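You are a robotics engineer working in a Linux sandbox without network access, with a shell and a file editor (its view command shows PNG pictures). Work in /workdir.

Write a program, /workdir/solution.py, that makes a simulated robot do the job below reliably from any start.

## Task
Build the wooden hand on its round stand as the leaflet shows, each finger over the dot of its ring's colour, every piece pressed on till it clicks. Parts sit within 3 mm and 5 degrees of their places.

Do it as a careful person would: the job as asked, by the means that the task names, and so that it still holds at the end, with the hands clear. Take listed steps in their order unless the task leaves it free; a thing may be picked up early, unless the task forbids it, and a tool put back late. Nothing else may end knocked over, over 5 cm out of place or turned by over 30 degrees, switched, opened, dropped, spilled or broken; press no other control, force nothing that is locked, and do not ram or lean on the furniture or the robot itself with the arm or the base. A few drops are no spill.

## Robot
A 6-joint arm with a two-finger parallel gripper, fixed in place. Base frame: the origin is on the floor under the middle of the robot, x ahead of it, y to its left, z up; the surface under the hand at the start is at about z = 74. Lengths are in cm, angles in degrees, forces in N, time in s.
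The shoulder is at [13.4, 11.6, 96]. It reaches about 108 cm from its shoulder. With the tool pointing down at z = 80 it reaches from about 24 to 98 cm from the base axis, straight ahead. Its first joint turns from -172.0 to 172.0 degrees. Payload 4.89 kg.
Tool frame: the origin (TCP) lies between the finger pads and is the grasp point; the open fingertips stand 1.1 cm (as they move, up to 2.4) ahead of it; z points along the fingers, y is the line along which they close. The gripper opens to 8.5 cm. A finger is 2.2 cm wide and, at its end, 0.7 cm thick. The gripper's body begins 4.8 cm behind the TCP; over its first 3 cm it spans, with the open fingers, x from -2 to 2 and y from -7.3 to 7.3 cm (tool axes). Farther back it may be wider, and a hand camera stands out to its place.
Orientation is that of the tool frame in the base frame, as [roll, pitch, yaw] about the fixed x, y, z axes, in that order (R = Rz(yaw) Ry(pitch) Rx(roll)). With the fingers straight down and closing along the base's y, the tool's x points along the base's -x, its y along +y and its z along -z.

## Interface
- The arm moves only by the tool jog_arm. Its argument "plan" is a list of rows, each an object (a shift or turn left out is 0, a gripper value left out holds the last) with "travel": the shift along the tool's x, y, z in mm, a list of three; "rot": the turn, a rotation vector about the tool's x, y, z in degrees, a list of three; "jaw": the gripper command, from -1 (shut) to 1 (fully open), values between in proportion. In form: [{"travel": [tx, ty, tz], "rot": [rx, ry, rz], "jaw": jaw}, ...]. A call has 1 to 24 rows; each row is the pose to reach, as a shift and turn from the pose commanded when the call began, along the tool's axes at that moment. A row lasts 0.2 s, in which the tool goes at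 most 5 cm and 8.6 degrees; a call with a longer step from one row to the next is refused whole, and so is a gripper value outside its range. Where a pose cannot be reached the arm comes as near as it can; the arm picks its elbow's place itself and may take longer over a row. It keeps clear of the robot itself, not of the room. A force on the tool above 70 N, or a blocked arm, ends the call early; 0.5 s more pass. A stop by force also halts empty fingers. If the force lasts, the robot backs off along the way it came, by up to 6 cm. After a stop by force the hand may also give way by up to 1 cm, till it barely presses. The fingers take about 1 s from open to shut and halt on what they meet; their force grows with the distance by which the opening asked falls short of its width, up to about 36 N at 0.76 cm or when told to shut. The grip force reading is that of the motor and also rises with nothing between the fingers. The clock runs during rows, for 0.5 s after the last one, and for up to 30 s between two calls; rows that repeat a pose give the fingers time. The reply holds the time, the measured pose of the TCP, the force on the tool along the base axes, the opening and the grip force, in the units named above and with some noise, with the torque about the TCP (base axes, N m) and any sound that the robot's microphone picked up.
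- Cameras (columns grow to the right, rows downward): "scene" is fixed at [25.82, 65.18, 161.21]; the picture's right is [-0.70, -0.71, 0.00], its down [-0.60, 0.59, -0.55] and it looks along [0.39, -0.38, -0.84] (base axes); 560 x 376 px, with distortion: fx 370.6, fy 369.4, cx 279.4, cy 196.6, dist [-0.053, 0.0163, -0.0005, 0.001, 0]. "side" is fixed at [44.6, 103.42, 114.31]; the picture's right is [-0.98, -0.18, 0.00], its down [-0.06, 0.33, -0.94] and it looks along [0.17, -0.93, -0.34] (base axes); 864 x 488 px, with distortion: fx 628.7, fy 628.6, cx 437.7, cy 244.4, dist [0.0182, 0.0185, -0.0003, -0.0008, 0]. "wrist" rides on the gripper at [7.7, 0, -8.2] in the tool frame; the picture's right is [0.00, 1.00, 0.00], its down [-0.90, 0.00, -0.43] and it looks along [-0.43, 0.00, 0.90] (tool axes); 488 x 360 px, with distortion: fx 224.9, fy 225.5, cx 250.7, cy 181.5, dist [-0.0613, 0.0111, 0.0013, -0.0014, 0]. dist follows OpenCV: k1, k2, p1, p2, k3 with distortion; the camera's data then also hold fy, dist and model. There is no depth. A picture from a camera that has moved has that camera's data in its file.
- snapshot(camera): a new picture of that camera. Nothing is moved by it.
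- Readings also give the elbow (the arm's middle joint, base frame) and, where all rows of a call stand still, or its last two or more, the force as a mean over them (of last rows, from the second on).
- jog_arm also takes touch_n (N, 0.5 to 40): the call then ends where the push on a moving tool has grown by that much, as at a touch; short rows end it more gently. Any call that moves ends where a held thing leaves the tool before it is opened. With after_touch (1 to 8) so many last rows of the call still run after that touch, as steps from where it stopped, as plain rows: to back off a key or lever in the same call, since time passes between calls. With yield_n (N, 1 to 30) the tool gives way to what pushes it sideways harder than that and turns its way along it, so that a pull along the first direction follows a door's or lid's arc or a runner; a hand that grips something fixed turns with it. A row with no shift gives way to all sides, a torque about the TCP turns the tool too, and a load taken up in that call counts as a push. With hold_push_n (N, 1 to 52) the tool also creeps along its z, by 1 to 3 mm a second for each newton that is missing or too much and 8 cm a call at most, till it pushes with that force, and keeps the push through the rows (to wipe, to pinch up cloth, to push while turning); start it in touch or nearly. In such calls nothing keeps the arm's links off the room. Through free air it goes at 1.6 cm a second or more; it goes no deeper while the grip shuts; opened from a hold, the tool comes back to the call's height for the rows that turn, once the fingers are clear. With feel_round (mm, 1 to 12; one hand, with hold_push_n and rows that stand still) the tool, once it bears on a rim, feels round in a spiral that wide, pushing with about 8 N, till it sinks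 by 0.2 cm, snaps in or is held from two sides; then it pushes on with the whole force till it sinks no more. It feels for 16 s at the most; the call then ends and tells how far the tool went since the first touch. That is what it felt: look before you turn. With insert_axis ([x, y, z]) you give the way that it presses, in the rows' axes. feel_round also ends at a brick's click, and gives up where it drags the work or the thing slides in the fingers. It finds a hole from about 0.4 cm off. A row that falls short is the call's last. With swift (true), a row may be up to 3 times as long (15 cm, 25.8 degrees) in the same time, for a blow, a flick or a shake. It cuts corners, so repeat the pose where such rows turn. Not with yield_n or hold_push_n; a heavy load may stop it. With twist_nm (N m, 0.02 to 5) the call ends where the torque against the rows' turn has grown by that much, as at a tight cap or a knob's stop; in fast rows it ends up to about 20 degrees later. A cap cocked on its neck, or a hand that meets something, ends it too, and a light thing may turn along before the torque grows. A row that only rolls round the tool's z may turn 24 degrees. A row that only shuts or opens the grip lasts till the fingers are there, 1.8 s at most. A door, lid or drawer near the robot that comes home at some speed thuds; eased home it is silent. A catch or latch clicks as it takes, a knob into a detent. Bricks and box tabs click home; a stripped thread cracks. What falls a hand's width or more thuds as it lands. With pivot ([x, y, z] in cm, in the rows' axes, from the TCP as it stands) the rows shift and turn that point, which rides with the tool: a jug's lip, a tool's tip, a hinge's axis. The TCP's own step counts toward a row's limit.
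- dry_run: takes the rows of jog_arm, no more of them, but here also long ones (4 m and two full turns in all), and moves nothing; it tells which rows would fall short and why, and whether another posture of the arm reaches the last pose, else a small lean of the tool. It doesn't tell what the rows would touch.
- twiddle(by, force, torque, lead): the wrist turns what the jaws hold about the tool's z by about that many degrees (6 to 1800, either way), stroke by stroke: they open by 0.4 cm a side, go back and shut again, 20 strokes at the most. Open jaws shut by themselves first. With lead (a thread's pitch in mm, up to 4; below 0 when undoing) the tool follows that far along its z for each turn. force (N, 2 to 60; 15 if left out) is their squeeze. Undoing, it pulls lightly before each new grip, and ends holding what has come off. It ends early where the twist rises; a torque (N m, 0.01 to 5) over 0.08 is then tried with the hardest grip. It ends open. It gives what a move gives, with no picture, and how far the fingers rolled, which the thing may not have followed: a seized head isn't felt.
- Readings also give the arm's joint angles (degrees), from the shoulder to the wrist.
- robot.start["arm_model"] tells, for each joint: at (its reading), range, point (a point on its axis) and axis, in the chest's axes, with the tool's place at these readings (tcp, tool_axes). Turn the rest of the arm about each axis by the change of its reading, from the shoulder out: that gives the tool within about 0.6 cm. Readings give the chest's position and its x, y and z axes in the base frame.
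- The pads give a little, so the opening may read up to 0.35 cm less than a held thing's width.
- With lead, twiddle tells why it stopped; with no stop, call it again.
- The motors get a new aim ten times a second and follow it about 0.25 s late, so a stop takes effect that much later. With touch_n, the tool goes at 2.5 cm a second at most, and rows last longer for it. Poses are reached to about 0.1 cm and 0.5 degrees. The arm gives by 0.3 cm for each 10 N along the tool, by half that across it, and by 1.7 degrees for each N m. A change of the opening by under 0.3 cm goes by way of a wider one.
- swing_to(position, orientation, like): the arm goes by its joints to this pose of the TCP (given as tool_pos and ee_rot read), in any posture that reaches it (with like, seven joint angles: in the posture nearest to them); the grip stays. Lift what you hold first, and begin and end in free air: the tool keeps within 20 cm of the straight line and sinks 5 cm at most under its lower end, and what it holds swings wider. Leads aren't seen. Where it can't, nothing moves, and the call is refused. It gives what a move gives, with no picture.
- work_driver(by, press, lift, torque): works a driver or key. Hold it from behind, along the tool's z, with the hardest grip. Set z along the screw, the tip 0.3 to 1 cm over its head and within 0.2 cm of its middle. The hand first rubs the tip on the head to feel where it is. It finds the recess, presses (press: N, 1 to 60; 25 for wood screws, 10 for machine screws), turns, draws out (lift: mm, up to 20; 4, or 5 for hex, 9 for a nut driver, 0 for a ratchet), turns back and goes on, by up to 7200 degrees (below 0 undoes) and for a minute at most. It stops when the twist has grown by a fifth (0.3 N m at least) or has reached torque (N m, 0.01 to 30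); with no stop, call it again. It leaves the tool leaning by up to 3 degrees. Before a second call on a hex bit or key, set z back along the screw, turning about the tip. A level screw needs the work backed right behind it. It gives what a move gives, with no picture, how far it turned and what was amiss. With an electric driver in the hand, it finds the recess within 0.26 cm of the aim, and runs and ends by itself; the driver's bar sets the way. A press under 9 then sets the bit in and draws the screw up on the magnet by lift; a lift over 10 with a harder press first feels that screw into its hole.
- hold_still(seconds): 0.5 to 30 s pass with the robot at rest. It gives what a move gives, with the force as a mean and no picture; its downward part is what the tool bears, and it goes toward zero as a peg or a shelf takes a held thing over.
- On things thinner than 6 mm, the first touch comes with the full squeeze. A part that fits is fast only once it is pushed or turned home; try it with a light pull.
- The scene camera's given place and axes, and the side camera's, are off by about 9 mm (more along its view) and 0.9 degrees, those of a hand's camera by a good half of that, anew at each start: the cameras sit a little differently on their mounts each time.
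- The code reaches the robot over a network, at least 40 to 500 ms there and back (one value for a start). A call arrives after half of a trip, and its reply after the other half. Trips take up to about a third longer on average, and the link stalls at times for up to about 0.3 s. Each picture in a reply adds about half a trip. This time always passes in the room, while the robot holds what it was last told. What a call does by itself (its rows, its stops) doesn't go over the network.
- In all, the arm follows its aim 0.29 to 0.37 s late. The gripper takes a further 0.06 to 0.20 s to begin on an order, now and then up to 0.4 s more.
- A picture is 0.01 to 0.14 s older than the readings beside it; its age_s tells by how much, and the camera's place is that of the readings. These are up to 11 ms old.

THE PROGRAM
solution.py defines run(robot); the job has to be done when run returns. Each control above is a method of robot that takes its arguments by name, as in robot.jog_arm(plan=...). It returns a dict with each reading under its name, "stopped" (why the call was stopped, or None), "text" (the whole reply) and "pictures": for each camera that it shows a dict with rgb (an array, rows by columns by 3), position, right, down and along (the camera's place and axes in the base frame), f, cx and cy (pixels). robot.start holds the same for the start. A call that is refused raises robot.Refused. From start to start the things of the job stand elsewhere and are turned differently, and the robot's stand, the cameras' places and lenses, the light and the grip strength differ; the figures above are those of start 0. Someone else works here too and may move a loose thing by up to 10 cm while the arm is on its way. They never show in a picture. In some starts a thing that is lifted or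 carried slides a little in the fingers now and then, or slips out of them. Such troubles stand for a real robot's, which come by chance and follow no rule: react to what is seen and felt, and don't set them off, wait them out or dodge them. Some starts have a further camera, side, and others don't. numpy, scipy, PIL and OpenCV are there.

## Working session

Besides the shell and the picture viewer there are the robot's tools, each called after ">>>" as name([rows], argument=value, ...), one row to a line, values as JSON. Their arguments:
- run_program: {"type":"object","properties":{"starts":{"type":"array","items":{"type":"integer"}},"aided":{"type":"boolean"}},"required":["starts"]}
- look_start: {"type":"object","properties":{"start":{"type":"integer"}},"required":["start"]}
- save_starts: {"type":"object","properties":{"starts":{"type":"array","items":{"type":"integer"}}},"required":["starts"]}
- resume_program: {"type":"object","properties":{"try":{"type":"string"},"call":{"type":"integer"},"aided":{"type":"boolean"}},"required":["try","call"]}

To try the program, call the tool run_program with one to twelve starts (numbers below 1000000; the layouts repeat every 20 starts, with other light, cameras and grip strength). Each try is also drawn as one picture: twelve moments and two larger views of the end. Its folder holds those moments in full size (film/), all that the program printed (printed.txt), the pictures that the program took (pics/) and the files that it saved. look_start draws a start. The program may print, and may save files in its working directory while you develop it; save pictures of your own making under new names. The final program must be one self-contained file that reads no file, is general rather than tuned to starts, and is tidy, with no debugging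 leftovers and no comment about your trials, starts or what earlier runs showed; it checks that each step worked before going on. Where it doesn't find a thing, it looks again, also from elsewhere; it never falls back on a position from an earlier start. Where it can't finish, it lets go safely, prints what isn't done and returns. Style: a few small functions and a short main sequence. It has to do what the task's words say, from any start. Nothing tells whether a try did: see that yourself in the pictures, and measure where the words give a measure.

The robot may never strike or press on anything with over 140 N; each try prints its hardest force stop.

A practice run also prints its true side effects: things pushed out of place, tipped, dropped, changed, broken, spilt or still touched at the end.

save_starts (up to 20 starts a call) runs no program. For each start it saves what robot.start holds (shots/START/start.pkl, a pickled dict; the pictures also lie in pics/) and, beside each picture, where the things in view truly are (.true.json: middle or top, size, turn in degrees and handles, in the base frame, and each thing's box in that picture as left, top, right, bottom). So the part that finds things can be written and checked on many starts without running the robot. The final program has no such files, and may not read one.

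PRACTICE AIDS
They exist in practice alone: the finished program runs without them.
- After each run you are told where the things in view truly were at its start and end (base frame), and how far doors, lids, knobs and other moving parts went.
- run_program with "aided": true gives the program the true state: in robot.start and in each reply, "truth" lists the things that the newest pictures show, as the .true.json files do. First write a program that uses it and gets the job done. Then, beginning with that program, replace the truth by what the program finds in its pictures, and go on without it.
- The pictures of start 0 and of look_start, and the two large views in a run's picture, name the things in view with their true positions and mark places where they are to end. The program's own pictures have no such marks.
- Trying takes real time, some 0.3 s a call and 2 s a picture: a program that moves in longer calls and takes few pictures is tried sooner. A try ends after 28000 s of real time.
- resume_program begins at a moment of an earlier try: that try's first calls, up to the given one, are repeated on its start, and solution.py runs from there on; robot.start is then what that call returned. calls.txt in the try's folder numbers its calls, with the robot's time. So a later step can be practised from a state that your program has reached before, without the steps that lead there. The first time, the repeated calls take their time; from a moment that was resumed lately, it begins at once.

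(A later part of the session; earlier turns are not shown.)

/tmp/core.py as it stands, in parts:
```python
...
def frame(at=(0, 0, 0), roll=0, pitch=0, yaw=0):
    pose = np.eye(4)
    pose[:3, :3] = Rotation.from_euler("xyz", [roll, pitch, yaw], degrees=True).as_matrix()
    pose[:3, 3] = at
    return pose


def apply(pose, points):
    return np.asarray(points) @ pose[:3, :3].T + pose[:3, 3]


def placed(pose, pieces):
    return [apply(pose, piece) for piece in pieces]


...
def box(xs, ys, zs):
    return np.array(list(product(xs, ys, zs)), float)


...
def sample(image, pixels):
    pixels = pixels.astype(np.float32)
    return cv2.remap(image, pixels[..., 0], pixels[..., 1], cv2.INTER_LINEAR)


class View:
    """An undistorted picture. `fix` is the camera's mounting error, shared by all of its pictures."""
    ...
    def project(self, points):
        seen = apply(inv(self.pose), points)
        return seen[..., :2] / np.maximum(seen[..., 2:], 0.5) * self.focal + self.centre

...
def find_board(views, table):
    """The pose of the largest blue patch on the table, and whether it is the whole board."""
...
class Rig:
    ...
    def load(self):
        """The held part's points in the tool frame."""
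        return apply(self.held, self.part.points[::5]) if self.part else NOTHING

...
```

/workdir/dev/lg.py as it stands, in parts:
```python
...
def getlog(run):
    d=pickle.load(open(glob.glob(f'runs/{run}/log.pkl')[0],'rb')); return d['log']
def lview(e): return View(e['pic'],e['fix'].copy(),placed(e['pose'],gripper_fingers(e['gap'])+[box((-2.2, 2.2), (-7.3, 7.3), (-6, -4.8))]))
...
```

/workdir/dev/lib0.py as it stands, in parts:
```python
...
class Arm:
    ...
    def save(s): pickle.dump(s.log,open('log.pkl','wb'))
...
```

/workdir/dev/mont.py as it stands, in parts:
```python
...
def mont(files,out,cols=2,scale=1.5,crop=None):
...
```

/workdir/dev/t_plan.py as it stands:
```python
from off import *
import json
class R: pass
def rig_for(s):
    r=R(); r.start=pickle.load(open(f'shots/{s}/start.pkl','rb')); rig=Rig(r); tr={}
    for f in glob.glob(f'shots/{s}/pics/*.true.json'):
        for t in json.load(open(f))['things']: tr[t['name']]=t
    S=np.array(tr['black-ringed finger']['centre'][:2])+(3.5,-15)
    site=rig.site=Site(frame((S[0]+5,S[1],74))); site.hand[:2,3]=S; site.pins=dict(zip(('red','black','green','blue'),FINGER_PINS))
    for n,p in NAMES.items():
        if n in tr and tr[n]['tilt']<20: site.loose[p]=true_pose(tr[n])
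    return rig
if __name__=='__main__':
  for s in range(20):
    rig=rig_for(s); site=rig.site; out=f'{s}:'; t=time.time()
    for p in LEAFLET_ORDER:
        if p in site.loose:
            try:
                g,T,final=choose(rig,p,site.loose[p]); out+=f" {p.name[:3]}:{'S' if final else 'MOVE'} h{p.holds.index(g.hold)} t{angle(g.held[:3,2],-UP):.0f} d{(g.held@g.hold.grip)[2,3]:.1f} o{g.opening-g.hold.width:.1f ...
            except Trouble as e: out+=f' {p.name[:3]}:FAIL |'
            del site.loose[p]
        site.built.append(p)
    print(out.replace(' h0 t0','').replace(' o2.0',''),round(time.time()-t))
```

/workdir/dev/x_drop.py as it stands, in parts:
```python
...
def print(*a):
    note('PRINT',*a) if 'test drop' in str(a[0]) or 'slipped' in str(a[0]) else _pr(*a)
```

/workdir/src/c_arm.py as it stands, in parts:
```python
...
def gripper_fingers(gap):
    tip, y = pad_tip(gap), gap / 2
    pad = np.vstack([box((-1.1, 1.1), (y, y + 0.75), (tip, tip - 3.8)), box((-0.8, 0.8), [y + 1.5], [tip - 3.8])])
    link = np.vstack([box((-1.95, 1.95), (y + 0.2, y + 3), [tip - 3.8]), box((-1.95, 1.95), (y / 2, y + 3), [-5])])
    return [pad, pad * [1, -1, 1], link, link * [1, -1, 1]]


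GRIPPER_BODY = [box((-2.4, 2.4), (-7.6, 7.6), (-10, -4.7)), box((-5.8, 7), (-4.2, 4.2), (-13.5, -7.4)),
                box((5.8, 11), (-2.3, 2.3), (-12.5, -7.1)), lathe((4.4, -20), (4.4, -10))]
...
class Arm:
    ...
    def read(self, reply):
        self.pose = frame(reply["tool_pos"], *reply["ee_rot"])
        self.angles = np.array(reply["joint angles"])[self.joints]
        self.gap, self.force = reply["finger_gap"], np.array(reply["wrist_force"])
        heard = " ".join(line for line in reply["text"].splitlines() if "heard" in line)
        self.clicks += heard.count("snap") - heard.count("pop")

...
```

>>> run_program(starts=[100,102,103,104,107,108], aided=true)

```text
start 100: the program ran to its end; ended at 1140 s after 473 calls; force stops 0; side effects: none; picture: runs/020_start100/film.png
truly, at the start (base frame, cm): wooden wrist middle [53.5, 51.7, 77.4], turned 52.0 degrees; wooden palm middle [76.3, 20.6, 78.9], turned 84.0 degrees; black-ringed finger middle [61.5, 46.5, 78.5], turned -90.0 degrees; green-ringed finger middle [61.5, 17.5, 78.2], turned -90.0 degrees; red-ringed finger middle [68.0, 10.5, 78.1], turned -90.0 degrees; blue-ringed finger middle [62.5, 55.7, 77.4], turned -41.0 degrees; wooden thumb middle [81.0, 30.9, 77.4], turned -96.0 degrees; round hand stand middle [65.0, 31.5, 76.3], turned -90.0 degrees; wooden hand drawing board middle [70.0, 31.5, 74.9], turned -90.0 degrees
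truly, at the end (base frame, cm): wooden wrist middle [65.0, 31.5, 79.6], turned -85.0 degrees; wooden palm middle [65.0, 32.7, 85.4], turned -90.0 degrees; black-ringed finger middle [65.0, 32.5, 92.3], turned 143.0 degrees; green-ringed finger middle [65.0, 30.6, 92.0], turned 163.0 degrees; red-ringed finger middle [65.0, 34.4, 91.8], turned 135.0 degrees; blue-ringed finger middle [65.0, 28.7, 91.2], turned -168.0 degrees; wooden thumb middle [65.0, 37.1, 86.4], turned -91.0 degrees; round hand stand middle [65.0, 31.5, 76.3], turned -90.0 degrees; wooden hand drawing board middle [70.0, 31.5, 74.9], turned -90.0 degrees
built 7 cpu 133

start 102: the program ran to its end; ended at 45 s after 19 calls; force stops 0; side effects: none; picture: runs/020_start102/film.png
truly, at the start (base frame, cm): wooden wrist middle [79.4, 35.6, 77.7], turned -73.0 degrees; wooden palm middle [51.0, 25.5, 78.1], turned 68.0 degrees; black-ringed finger middle [61.5, 51.5, 78.5], turned -90.0 degrees; green-ringed finger middle [61.5, 22.5, 78.2], turned -90.0 degrees; red-ringed finger middle [68.0, 15.5, 78.1], turned -90.0 degrees; blue-ringed finger middle [70.7, 47.8, 77.4], turned -126.0 degrees; wooden thumb middle [73.6, 35.0, 77.4], turned 176.0 degrees; round hand stand middle [65.0, 36.5, 76.3], turned -90.0 degrees; wooden hand drawing board middle [70.0, 36.5, 74.9], turned -90.0 degrees
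truly, at the end (base frame, cm): wooden wrist middle [79.4, 35.6, 77.7], turned -73.0 degrees; wooden palm middle [51.0, 25.5, 78.1], turned 68.0 degrees; black-ringed finger middle [61.5, 51.5, 78.5], turned -90.0 degrees; green-ringed finger middle [61.5, 22.5, 78.2], turned -90.0 degrees; red-ringed finger middle [68.0, 15.5, 78.1], turned -90.0 degrees; blue-ringed finger middle [70.7, 47.8, 77.4], turned -126.0 degrees; wooden thumb middle [73.6, 35.0, 77.4], turned 176.0 degrees
Stopped, as the board is nowhere to be seen. Not put on: wrist, palm, black-ringed finger, green-ringed finger, red-ringed finger, blue-ringed finger, thumb.
built 0 cpu 3

start 103: the program ran to its end; ended at 1419 s after 569 calls; force stops 0; side effects: none; picture: runs/020_start103/film.png
truly, at the start (base frame, cm): wooden wrist middle [60.0, 24.9, 76.9], turned -24.0 degrees; wooden palm middle [60.6, -3.6, 78.1], turned 0.0 degrees; black-ringed finger middle [71.5, 26.5, 78.5], turned -90.0 degrees; green-ringed finger middle [71.5, -2.5, 78.2], turned -90.0 degrees; red-ringed finger middle [78.0, -9.5, 78.1], turned -90.0 degrees; blue-ringed finger middle [68.7, 41.9, 77.4], turned -103.0 degrees; wooden thumb middle [59.0, 12.7, 76.6], turned 29.0 degrees; round hand stand middle [75.0, 11.5, 76.3], turned -90.0 degrees
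truly, at the end (base frame, cm): wooden wrist middle [75.0, 11.5, 79.6], turned -48.0 degrees; wooden palm middle [75.0, 12.7, 85.4], turned -90.0 degrees; black-ringed finger middle [75.0, 12.5, 92.3], turned 33.0 degrees; green-ringed finger middle [75.0, 10.6, 92.0], turned 170.0 degrees; red-ringed finger middle [75.0, 14.4, 91.8], turned -176.0 degrees; blue-ringed finger middle [75.0, 8.7, 91.2], turned -42.0 degrees; wooden thumb middle [75.0, 17.1, 86.4], turned -90.0 degrees; round hand stand middle [75.0, 11.5, 76.3], turned -90.0 degrees; wooden hand drawing board middle [80.0, 11.5, 74.9], turned -90.0 degrees
blue-ringed finger: the move stopped early: stopped in row 6: the held thing left the tool; the commanded pose is now the measured one
thumb: the move stopped early: stopped in row 1: the held thing left the tool; the commanded pose is now the measured one
built 7 cpu 151

start 104: the program ran to its end; ended at 1593 s after 627 calls; force stops 0; side effects: none; picture: runs/020_start104/film.png
truly, at the start (base frame, cm): wooden wrist middle [60.4, 62.1, 77.7], turned 121.0 degrees; wooden palm middle [44.9, 24.1, 78.1], turned 107.0 degrees; black-ringed finger middle [56.5, 46.5, 78.5], turned -90.0 degrees; green-ringed finger middle [56.5, 17.5, 78.2], turned -90.0 degrees; red-ringed finger middle [63.0, 10.5, 78.1], turned -90.0 degrees; blue-ringed finger middle [73.0, 51.7, 77.4], turned 146.0 degrees; wooden thumb middle [46.9, 56.3, 74.8], turned -71.0 degrees; round hand stand middle [60.0, 31.5, 76.3], turned -90.0 degrees; wooden hand drawing board middle [65.0, 31.5, 74.9], turned -90.0 degrees
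truly, at the end (base frame, cm): wooden wrist middle [60.0, 31.5, 79.6], turned 75.0 degrees; wooden palm middle [60.0, 32.7, 85.4], turned -90.0 degrees; black-ringed finger middle [60.0, 32.5, 92.3], turned -114.0 degrees; green-ringed finger middle [60.0, 30.6, 92.0], turned -75.0 degrees; red-ringed finger middle [60.0, 34.4, 91.8], turned 165.0 degrees; blue-ringed finger middle [60.0, 28.7, 91.2], turned 16.0 degrees; wooden thumb middle [60.0, 37.1, 86.4], turned -89.0 degrees; round hand stand middle [60.0, 31.5, 76.3], turned -90.0 degrees; wooden hand drawing board middle [65.0, 31.5, 74.9], turned -90.0 degrees
black-ringed finger: the move stopped early: stopped in row 6: the held thing left the tool; the commanded pose is now the measured one
black-ringed finger: the move stopped early: stopped in row 8: the held thing left the tool; the commanded pose is now the measured one
thumb: the gripper touched something 0.4 cm short of it
thumb: the move stopped early: stopped in row 21: the held thing left the tool; the commanded pose is now the measured one
built 7 cpu 339

start 107: the program ran to its end; ended at 1371 s after 549 calls; force stops 0; side effects: none; picture: runs/020_start107/film.png
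truly, at the start (base frame, cm): wooden wrist middle [51.8, 56.3, 77.7], turned -22.0 degrees; wooden palm middle [72.3, 33.8, 78.9], turned 81.0 degrees; black-ringed finger middle [51.5, 41.5, 78.5], turned -90.0 degrees; green-ringed finger middle [51.5, 12.5, 78.2], turned -90.0 degrees; red-ringed finger middle [58.0, 5.5, 78.1], turned -90.0 degrees; blue-ringed finger middle [59.0, 53.6, 77.4], turned -41.0 degrees; wooden thumb middle [64.7, 50.4, 77.4], turned -100.0 degrees; round hand stand middle [55.0, 26.5, 76.3], turned -90.0 degrees; wooden hand drawing board middle [60.0, 26.5, 74.9], turned -90.0 degrees; wooden hand leaflet middle [87.5, 27.0, 87.3], turned -89.0 degrees
truly, at the end (base frame, cm): wooden wrist middle [55.0, 26.5, 79.6], turned -54.0 degrees; wooden palm middle [55.0, 27.6, 85.4], turned -90.0 degrees; black-ringed finger middle [55.0, 27.4, 92.3], turned -34.0 degrees; green-ringed finger middle [55.0, 25.5, 92.0], turned 169.0 degrees; red-ringed finger middle [55.0, 29.3, 91.8], turned 17.0 degrees; blue-ringed finger middle [55.0, 23.6, 91.2], turned -170.0 degrees; wooden thumb middle [55.0, 32.0, 86.4], turned -89.0 degrees; round hand stand middle [55.0, 26.5, 76.3], turned -90.0 degrees; wooden hand drawing board middle [60.0, 26.5, 74.9], turned -90.0 degrees
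black-ringed finger: the move stopped early: stopped in row 1: the held thing left the tool; the commanded pose is now the measured one
red-ringed finger: the move stopped early: stopped in row 16: the held thing left the tool; the commanded pose is now the measured one
built 7 cpu 179

start 108: the program ran to its end; ended at 2093 s after 705 calls; force stops 0; side effects: none; picture: runs/020_start108/film.png
truly, at the start (base frame, cm): wooden wrist middle [82.9, 29.8, 77.7], turned 128.0 degrees; wooden palm middle [68.5, 17.4, 78.9], turned 41.0 degrees; black-ringed finger middle [61.5, 46.5, 78.5], turned -90.0 degrees; green-ringed finger middle [61.5, 17.5, 78.2], turned -90.0 degrees; red-ringed finger middle [68.0, 10.5, 78.1], turned -90.0 degrees; blue-ringed finger middle [71.9, 60.6, 77.4], turned 89.0 degrees; wooden thumb middle [78.7, 52.7, 77.4], turned 13.0 degrees; round hand stand middle [65.0, 31.5, 76.3], turned -90.0 degrees; wooden hand drawing board middle [70.0, 31.5, 74.9], turned -90.0 degrees
truly, at the end (base frame, cm): wooden wrist middle [65.0, 31.5, 79.6], turned 111.0 degrees; wooden palm middle [65.0, 32.6, 85.4], turned -90.0 degrees; black-ringed finger middle [65.0, 32.4, 92.3], turned 159.0 degrees; green-ringed finger middle [65.0, 30.5, 92.0], turned 71.0 degrees; red-ringed finger middle [64.9, 34.3, 91.8], turned -7.0 degrees; blue-ringed finger middle [65.0, 28.6, 91.2], turned -37.0 degrees; wooden thumb middle [64.9, 37.1, 86.4], turned -90.0 degrees; round hand stand middle [65.0, 31.5, 76.3], turned -90.0 degrees; wooden hand drawing board middle [70.0, 31.5, 74.9], turned -90.0 degrees
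black-ringed finger: the fingers shut to 0.0 cm on it
built 7 cpu 637
```

```bash
cd /workdir && ls runs/020_start102/pics | head -20 | xargs; python3 - <<'E'
import sys,glob; sys.path.insert(0,'dev')
from lg import *
fs=sorted(glob.glob('runs/020_start102/pics/*.png'))[:6]
mont([cv2.resize(cv2.imread(f),(488,360)) for f in fs],'v/a.png',3,1)
for e in getlog('020_start102')[:3]:
    v=lview(e); b,w=find_board([v],74); print(None if b is None else b[:2,3].round(1),w,np.percentile(v.warmth,[2,10,25,50,75]).round(2))
E
```

```text
000_scene.json 000_scene.png 000_side.json 000_side.png 000_wrist.json 000_wrist.png 001_scene.json 001_scene.png 004_wrist.json 004_wrist.png 006_wrist.json 006_wrist.png 009_wrist.json 009_wrist.png 011_wrist.json 011_wrist.png 014_wrist.json 014_wrist.png 016_wrist.json 016_wrist.png
[71.1 46.2] False [-0.42 -0.34 -0.12 -0.05  0.  ]
[77. 57.] False [-0.42 -0.34 -0.15 -0.06 -0.  ]
[72.6 24.8] False [-0.38 -0.29 -0.01  0.02  0.11]
```

View /workdir/v/a.png

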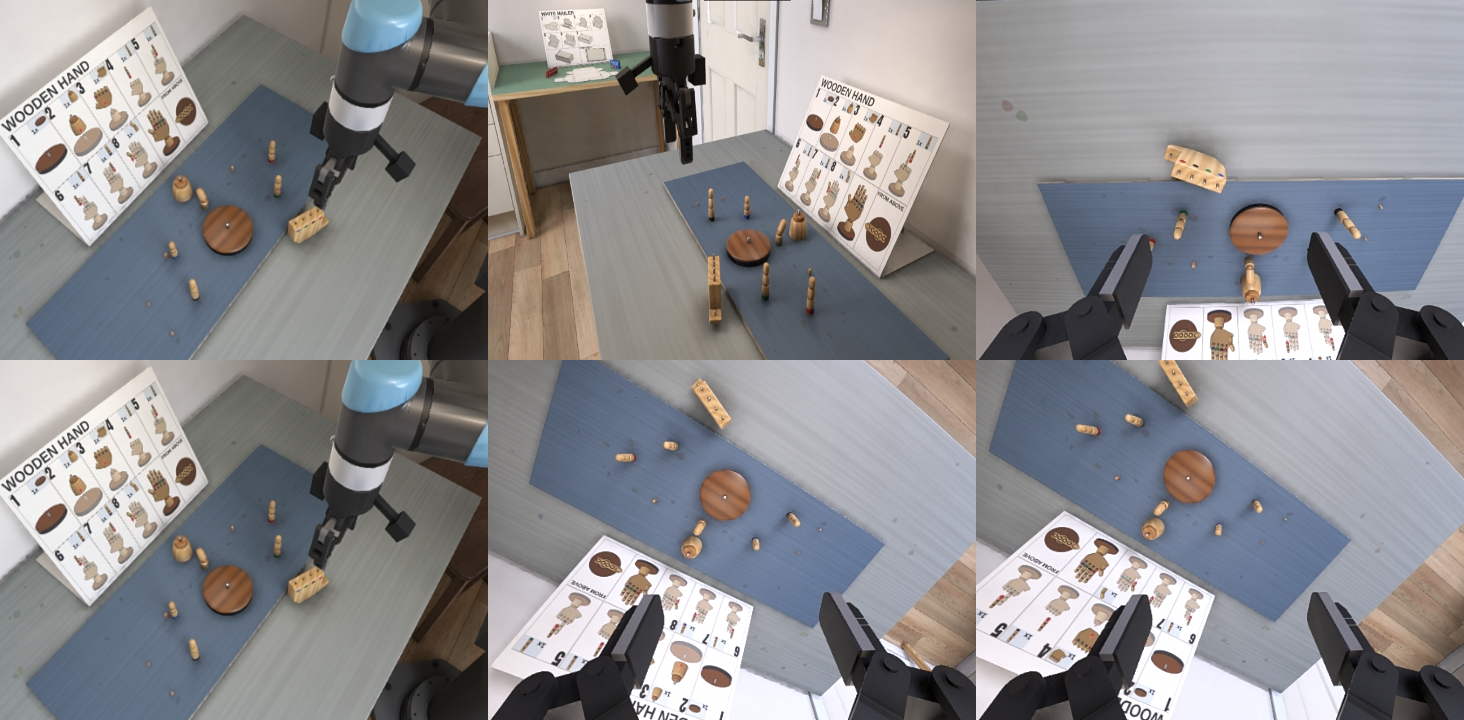

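>>> save_starts(starts=[200,201,202,203,204,205,206,207,208,209,210,211,212,213,214,215,216,217,218,219])

```text
shots/200: start.pkl, pics/000_scene.true.json, pics/000_wrist.true.json, pics/000_side.true.json
shots/201: start.pkl, pics/000_scene.true.json, pics/000_wrist.true.json, pics/000_side.true.json
shots/202: start.pkl, pics/000_scene.true.json, pics/000_wrist.true.json, pics/000_side.true.json
shots/203: start.pkl, pics/000_scene.true.json, pics/000_wrist.true.json, pics/000_side.true.json
shots/204: start.pkl, pics/000_scene.true.json, pics/000_wrist.true.json, pics/000_side.true.json
shots/205: start.pkl, pics/000_scene.true.json, pics/000_wrist.true.json, pics/000_side.true.json
shots/206: start.pkl, pics/000_scene.true.json, pics/000_wrist.true.json, pics/000_side.true.json
shots/207: start.pkl, pics/000_scene.true.json, pics/000_wrist.true.json, pics/000_side.true.json
shots/208: start.pkl, pics/000_scene.true.json, pics/000_wrist.true.json, pics/000_side.true.json
shots/209: start.pkl, pics/000_scene.true.json, pics/000_wrist.true.json, pics/000_side.true.json
shots/210: start.pkl, pics/000_scene.true.json, pics/000_wrist.true.json, pics/000_side.true.json
shots/211: start.pkl, pics/000_scene.true.json, pics/000_wrist.true.json, pics/000_side.true.json
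shots/212: start.pkl, pics/000_scene.true.json, pics/000_wrist.true.json, pics/000_side.true.json
shots/213: start.pkl, pics/000_scene.true.json, pics/000_wrist.true.json, pics/000_side.true.json
shots/214: start.pkl, pics/000_scene.true.json, pics/000_wrist.true.json, pics/000_side.true.json
shots/215: start.pkl, pics/000_scene.true.json, pics/000_wrist.true.json, pics/000_side.true.json
shots/216: start.pkl, pics/000_scene.true.json, pics/000_wrist.true.json, pics/000_side.true.json
shots/217: start.pkl, pics/000_scene.true.json, pics/000_wrist.true.json, pics/000_side.true.json
shots/218: start.pkl, pics/000_scene.true.json, pics/000_wrist.true.json, pics/000_side.true.json
shots/219: start.pkl, pics/000_scene.true.json, pics/000_wrist.true.json, pics/000_side.true.json
```

>>> save_starts(starts=[220,221,222,223,224,225,226,227,228,229,230,231,232,233,234,235,236,237,238,239])

```text
shots/220: start.pkl, pics/000_scene.true.json, pics/000_wrist.true.json, pics/000_side.true.json
shots/221: start.pkl, pics/000_scene.true.json, pics/000_wrist.true.json, pics/000_side.true.json
shots/222: start.pkl, pics/000_scene.true.json, pics/000_wrist.true.json, pics/000_side.true.json
shots/223: start.pkl, pics/000_scene.true.json, pics/000_wrist.true.json, pics/000_side.true.json
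shots/224: start.pkl, pics/000_scene.true.json, pics/000_wrist.true.json, pics/000_side.true.json
shots/225: start.pkl, pics/000_scene.true.json, pics/000_wrist.true.json, pics/000_side.true.json
shots/226: start.pkl, pics/000_scene.true.json, pics/000_wrist.true.json, pics/000_side.true.json
shots/227: start.pkl, pics/000_scene.true.json, pics/000_wrist.true.json, pics/000_side.true.json
shots/228: start.pkl, pics/000_scene.true.json, pics/000_wrist.true.json, pics/000_side.true.json
shots/229: start.pkl, pics/000_scene.true.json, pics/000_wrist.true.json, pics/000_side.true.json
shots/230: start.pkl, pics/000_scene.true.json, pics/000_wrist.true.json, pics/000_side.true.json
shots/231: start.pkl, pics/000_scene.true.json, pics/000_wrist.true.json, pics/000_side.true.json
shots/232: start.pkl, pics/000_scene.true.json, pics/000_wrist.true.json, pics/000_side.true.json
shots/233: start.pkl, pics/000_scene.true.json, pics/000_wrist.true.json, pics/000_side.true.json
shots/234: start.pkl, pics/000_scene.true.json, pics/000_wrist.true.json, pics/000_side.true.json
shots/235: start.pkl, pics/000_scene.true.json, pics/000_wrist.true.json, pics/000_side.true.json
shots/236: start.pkl, pics/000_scene.true.json, pics/000_wrist.true.json, pics/000_side.true.json
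shots/237: start.pkl, pics/000_scene.true.json, pics/000_wrist.true.json, pics/000_side.true.json
shots/238: start.pkl, pics/000_scene.true.json, pics/000_wrist.true.json, pics/000_side.true.json
shots/239: start.pkl, pics/000_scene.true.json, pics/000_wrist.true.json, pics/000_side.true.json
```

>>> save_starts(starts=[240,241,242,243,244,245,246,247,248,249,250,251,252,253,254,255,256,257,258,259])

```text
shots/240: start.pkl, pics/000_scene.true.json, pics/000_wrist.true.json, pics/000_side.true.json
shots/241: start.pkl, pics/000_scene.true.json, pics/000_wrist.true.json, pics/000_side.true.json
shots/242: start.pkl, pics/000_scene.true.json, pics/000_wrist.true.json, pics/000_side.true.json
shots/243: start.pkl, pics/000_scene.true.json, pics/000_wrist.true.json, pics/000_side.true.json
shots/244: start.pkl, pics/000_scene.true.json, pics/000_wrist.true.json, pics/000_side.true.json
shots/245: start.pkl, pics/000_scene.true.json, pics/000_wrist.true.json, pics/000_side.true.json
shots/246: start.pkl, pics/000_scene.true.json, pics/000_wrist.true.json, pics/000_side.true.json
shots/247: start.pkl, pics/000_scene.true.json, pics/000_wrist.true.json, pics/000_side.true.json
shots/248: start.pkl, pics/000_scene.true.json, pics/000_wrist.true.json, pics/000_side.true.json
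shots/249: start.pkl, pics/000_scene.true.json, pics/000_wrist.true.json, pics/000_side.true.json
shots/250: start.pkl, pics/000_scene.true.json, pics/000_wrist.true.json, pics/000_side.true.json
shots/251: start.pkl, pics/000_scene.true.json, pics/000_wrist.true.json, pics/000_side.true.json
shots/252: start.pkl, pics/000_scene.true.json, pics/000_wrist.true.json, pics/000_side.true.json
shots/253: start.pkl, pics/000_scene.true.json, pics/000_wrist.true.json, pics/000_side.true.json
shots/254: start.pkl, pics/000_scene.true.json, pics/000_wrist.true.json, pics/000_side.true.json
shots/255: start.pkl, pics/000_scene.true.json, pics/000_wrist.true.json, pics/000_side.true.json
shots/256: start.pkl, pics/000_scene.true.json, pics/000_wrist.true.json, pics/000_side.true.json
shots/257: start.pkl, pics/000_scene.true.json, pics/000_wrist.true.json, pics/000_side.true.json
shots/258: start.pkl, pics/000_scene.true.json, pics/000_wrist.true.json, pics/000_side.true.json
shots/259: start.pkl, pics/000_scene.true.json, pics/000_wrist.true.json, pics/000_side.true.json
```

>>> save_starts(starts=[260,261,262,263,264,265,266,267,268,269,270,271,272,273,274,275,276,277,278,279])

```text
shots/260: start.pkl, pics/000_scene.true.json, pics/000_wrist.true.json, pics/000_side.true.json
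shots/261: start.pkl, pics/000_scene.true.json, pics/000_wrist.true.json, pics/000_side.true.json
shots/262: start.pkl, pics/000_scene.true.json, pics/000_wrist.true.json, pics/000_side.true.json
shots/263: start.pkl, pics/000_scene.true.json, pics/000_wrist.true.json, pics/000_side.true.json
shots/264: start.pkl, pics/000_scene.true.json, pics/000_wrist.true.json, pics/000_side.true.json
shots/265: start.pkl, pics/000_scene.true.json, pics/000_wrist.true.json, pics/000_side.true.json
shots/266: start.pkl, pics/000_scene.true.json, pics/000_wrist.true.json, pics/000_side.true.json
shots/267: start.pkl, pics/000_scene.true.json, pics/000_wrist.true.json, pics/000_side.true.json
shots/268: start.pkl, pics/000_scene.true.json, pics/000_wrist.true.json, pics/000_side.true.json
shots/269: start.pkl, pics/000_scene.true.json, pics/000_wrist.true.json, pics/000_side.true.json
shots/270: start.pkl, pics/000_scene.true.json, pics/000_wrist.true.json, pics/000_side.true.json
shots/271: start.pkl, pics/000_scene.true.json, pics/000_wrist.true.json, pics/000_side.true.json
shots/272: start.pkl, pics/000_scene.true.json, pics/000_wrist.true.json, pics/000_side.true.json
shots/273: start.pkl, pics/000_scene.true.json, pics/000_wrist.true.json, pics/000_side.true.json
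shots/274: start.pkl, pics/000_scene.true.json, pics/000_wrist.true.json, pics/000_side.true.json
shots/275: start.pkl, pics/000_scene.true.json, pics/000_wrist.true.json, pics/000_side.true.json
shots/276: start.pkl, pics/000_scene.true.json, pics/000_wrist.true.json, pics/000_side.true.json
shots/277: start.pkl, pics/000_scene.true.json, pics/000_wrist.true.json, pics/000_side.true.json
shots/278: start.pkl, pics/000_scene.true.json, pics/000_wrist.true.json, pics/000_side.true.json
shots/279: start.pkl, pics/000_scene.true.json, pics/000_wrist.true.json, pics/000_side.true.json
```

>>> save_starts(starts=[280,281,282,283,284,285,286,287,288,289,290,291,292,293,294,295,296,297,298,102])

```text
shots/280: start.pkl, pics/000_scene.true.json, pics/000_wrist.true.json, pics/000_side.true.json
shots/281: start.pkl, pics/000_scene.true.json, pics/000_wrist.true.json, pics/000_side.true.json
shots/282: start.pkl, pics/000_scene.true.json, pics/000_wrist.true.json, pics/000_side.true.json
shots/283: start.pkl, pics/000_scene.true.json, pics/000_wrist.true.json, pics/000_side.true.json
shots/284: start.pkl, pics/000_scene.true.json, pics/000_wrist.true.json, pics/000_side.true.json
shots/285: start.pkl, pics/000_scene.true.json, pics/000_wrist.true.json, pics/000_side.true.json
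shots/286: start.pkl, pics/000_scene.true.json, pics/000_wrist.true.json, pics/000_side.true.json
shots/287: start.pkl, pics/000_scene.true.json, pics/000_wrist.true.json, pics/000_side.true.json
shots/288: start.pkl, pics/000_scene.true.json, pics/000_wrist.true.json, pics/000_side.true.json
shots/289: start.pkl, pics/000_scene.true.json, pics/000_wrist.true.json, pics/000_side.true.json
shots/290: start.pkl, pics/000_scene.true.json, pics/000_wrist.true.json, pics/000_side.true.json
shots/291: start.pkl, pics/000_scene.true.json, pics/000_wrist.true.json, pics/000_side.true.json
shots/292: start.pkl, pics/000_scene.true.json, pics/000_wrist.true.json, pics/000_side.true.json
shots/293: start.pkl, pics/000_scene.true.json, pics/000_wrist.true.json, pics/000_side.true.json
shots/294: start.pkl, pics/000_scene.true.json, pics/000_wrist.true.json, pics/000_side.true.json
shots/295: start.pkl, pics/000_scene.true.json, pics/000_wrist.true.json, pics/000_side.true.json
shots/296: start.pkl, pics/000_scene.true.json, pics/000_wrist.true.json, pics/000_side.true.json
shots/297: start.pkl, pics/000_scene.true.json, pics/000_wrist.true.json, pics/000_side.true.json
shots/298: start.pkl, pics/000_scene.true.json, pics/000_wrist.true.json, pics/000_side.true.json
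shots/102: start.pkl, pics/000_scene.true.json, pics/000_wrist.true.json, pics/000_side.true.json
```

```bash
cd /workdir && cat > dev/t_cast.py <<'E'
from t_plan import *
BOARDS={}
def truth_board(s):
    rig=rig_for(s%20) if s%20 not in BOARDS else None
    if rig: BOARDS[s%20]=rig.site
    return BOARDS[s%20]
def chroma(c): c=np.log(np.asarray(c,float)+3); return np.stack([c[...,0]-c[...,1],c[...,2]-c[...,1]],-1)
def allstarts(): return sorted(int(p.split('/')[1]) for p in glob.glob('shots/*/start.pkl'))
if __name__=='__main__':
  rows=[]
  for s in allstarts():
    st=pickle.load(open(f'shots/{s}/start.pkl','rb')); site=truth_board(s); arm=frame(st['tool_pos'],*st['ee_rot'])
    for cam in ('wrist','scene'):
        v=View(st['pictures'][cam],np.eye(4),placed(arm,gripper_fingers(8.5)+GRIPPER_BODY[:1]) if cam=='wrist' else ())
        out=[s,cam=='wrist']
        for g in (box(np.arange(-13,13,.5),np.arange(-38,38,.5),[.8]),box(np.arange(-38,-18,.5),np.arange(-45,45,.5),[0])):
            P=apply(site.board,g)[None]; ok=np.isfinite(v.read(v.wood,P))[0]; c=sample(v.rgb,v.project(P))[0][ok]
            if len(c)<300: out+=[np.nan]*6; continue
            w=(c[:,0]-c[:,2])/(c[:,0]+12); out+=[*chroma(np.median(c,0)),np.median(c[:,1]),*np.percentile(w,[10,50,90])]
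        rows.append(out)
  r=np.array(rows,float); np.save('/tmp/cast.npy',r); np.set_printoptions(precision=2,suppress=True,linewidth=200)
  for cam in (1,0):
    a=r[r[:,1]==cam][:,2:]; print('wrist' if cam else 'scene',np.isfinite(a).sum(0)[[0,6]],'cols: board rg bg G w10 w50 w90 | table ...'); print(np.nanpercentile(a,[0,5,50,95,100],axis=0))
    print('board-table chroma',np.nanpercentile(a[:,:2]-a[:,6:8],[0,5,50,95,100],axis=0).T)
  a=r[r[:,1]==1]; o=np.argsort(np.nan_to_num(a[:,6],nan=-.2)); print('coolest',a[o[:8],0],a[o[:8],6],'warmest',a[o[-8:],0],a[o[-8:],6])
E
python3 dev/t_cast.py
```

```text
wrist [118 113] cols: board rg bg G w10 w50 w90 | table ...
[[ -0.18  -0.    92.99  -0.43  -0.35  -0.19  -0.07  -0.15 129.98  -0.06  -0.03  -0.02]
 [ -0.1    0.03 102.57  -0.31  -0.26  -0.06   0.01  -0.12 147.54   0.03   0.03   0.05]
 [ -0.05   0.07 122.87  -0.18  -0.15   0.34   0.06  -0.08 172.79   0.12   0.13   0.14]
 [ -0.01   0.13 155.08  -0.09  -0.06   0.47   0.1   -0.02 212.73   0.17   0.18   0.2 ]
 [  0.16   0.16 172.39   0.09   0.13   0.61   0.24   0.03 223.58   0.3    0.31   0.4 ]]
board-table chroma [[-0.14 -0.12 -0.11 -0.09 -0.06]
 [ 0.12  0.14  0.15  0.17  0.18]]
scene [120 120] cols: board rg bg G w10 w50 w90 | table ...
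[[ -0.12  -0.    82.17  -0.36  -0.3   -0.    -0.13  -0.16 106.79  -0.34  -0.01  -0.  ]
 [ -0.1    0.03  86.26  -0.3   -0.27   0.04  -0.    -0.13 122.38   0.01   0.03   0.05]
 [ -0.05   0.07 107.66  -0.19  -0.15   0.32   0.06  -0.09 150.8    0.12   0.13   0.15]
 [  0.     0.12 133.37  -0.1   -0.07   0.46   0.1   -0.03 188.75   0.17   0.19   0.21]
 [  0.04   0.14 166.6   -0.06  -0.04   0.51   0.14  -0.01 225.14   0.23   0.23   0.26]]
board-table chroma [[-0.14 -0.13 -0.11 -0.08  0.03]
 [ 0.1   0.13  0.16  0.18  0.19]]
coolest [277. 102. 204. 264. 239. 205. 279. 269.] [-0.35 -0.33 -0.31 -0.3  -0.28 -0.28 -0.25 -0.25] warmest [  3.  14. 241. 276. 243. 261. 262. 226.] [-0.07 -0.06 -0.06 -0.06 -0.06 -0.06 -0.03  0.13]
```

```bash
cd /workdir && cat > dev/t_cast2.py <<'E'
from lg import *
from t_cast import chroma
np.set_printoptions(precision=2,suppress=True,linewidth=200)
for run in ('018_start15','018_start19','018_start1','020_start100','020_start104','013_start10','013_start14'):
    L=getlog(run); out=[]
    for e in L[1:80:2]:
        v=lview(e); row=[]
        for g in (box(np.arange(-13,13,.5),np.arange(-38,38,.5),[.8]),box(np.arange(-38,-18,.5),np.arange(-45,45,.5),[0])):
            P=apply(e['board'],g)[None]; ok=np.isfinite(v.read(v.wood,P))[0]; c=sample(v.rgb,v.project(P))[0][ok]
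            row+=[*chroma(np.median(c,0)),np.median(c[:,1])] if len(c)>800 else [np.nan]*3
        out.append(row)
    out=np.array(out); print(run,'first',out[0],'\n   min',np.nanmin(out,0),'max',np.nanmax(out,0))
ims=[]
for s in (226,277,204,262):
    st=pickle.load(open(f'shots/{s}/start.pkl','rb')); ims+=[cv2.resize(st['pictures'][c]['rgb'][...,::-1],(488,360)) for c in ('wrist','scene')]
mont(ims,'v/a.png',4,1)
E
python3 dev/t_cast2.py
```

```text
018_start15 first [ -0.07   0.06 125.46   0.04  -0.09 210.08] 
   min [ -0.09  -0.06 105.29   0.04  -0.11 127.45] max [ -0.01   0.07 149.98   0.06  -0.09 238.83]
018_start19 first [ -0.07   0.1  129.95   0.04  -0.06 175.19] 
   min [ -0.11   0.04 112.02   0.03  -0.09 160.8 ] max [ -0.02   0.12 143.13   0.07  -0.05 225.39]
018_start1 first [ -0.09   0.09 143.63   0.01  -0.07 226.54] 
   min [ -0.12   0.01 118.03  -0.01  -0.07 185.79] max [ -0.01   0.1  149.11   0.03  -0.03 245.11]
020_start100 first [ -0.01   0.08 110.84   0.09  -0.08 182.2 ] 
   min [ -0.05  -0.13  90.7    0.08  -0.1  125.68] max [  0.07   0.1  131.34   0.1   -0.07 204.37]
020_start104 first [ -0.05   0.07 120.56   0.07  -0.09 172.26] 
   min [ -0.07  -0.17 112.83   0.06  -0.13 158.75] max [  0.03   0.09 136.16   0.09  -0.08 193.43]
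013_start10 first [ -0.04   0.03 106.07   0.04  -0.1  167.86] 
   min [-0.11 -0.02 72.35  0.03 -0.47 92.82] max [ -0.01   0.08 128.15   0.27  -0.1  184.27]
013_start14 first [ -0.     0.02 113.42   0.1   -0.14 182.14] 
   min [ -0.06  -0.1   75.73   0.08  -0.15 117.19] max [  0.13   0.05 129.59   0.11  -0.13 184.85]
```

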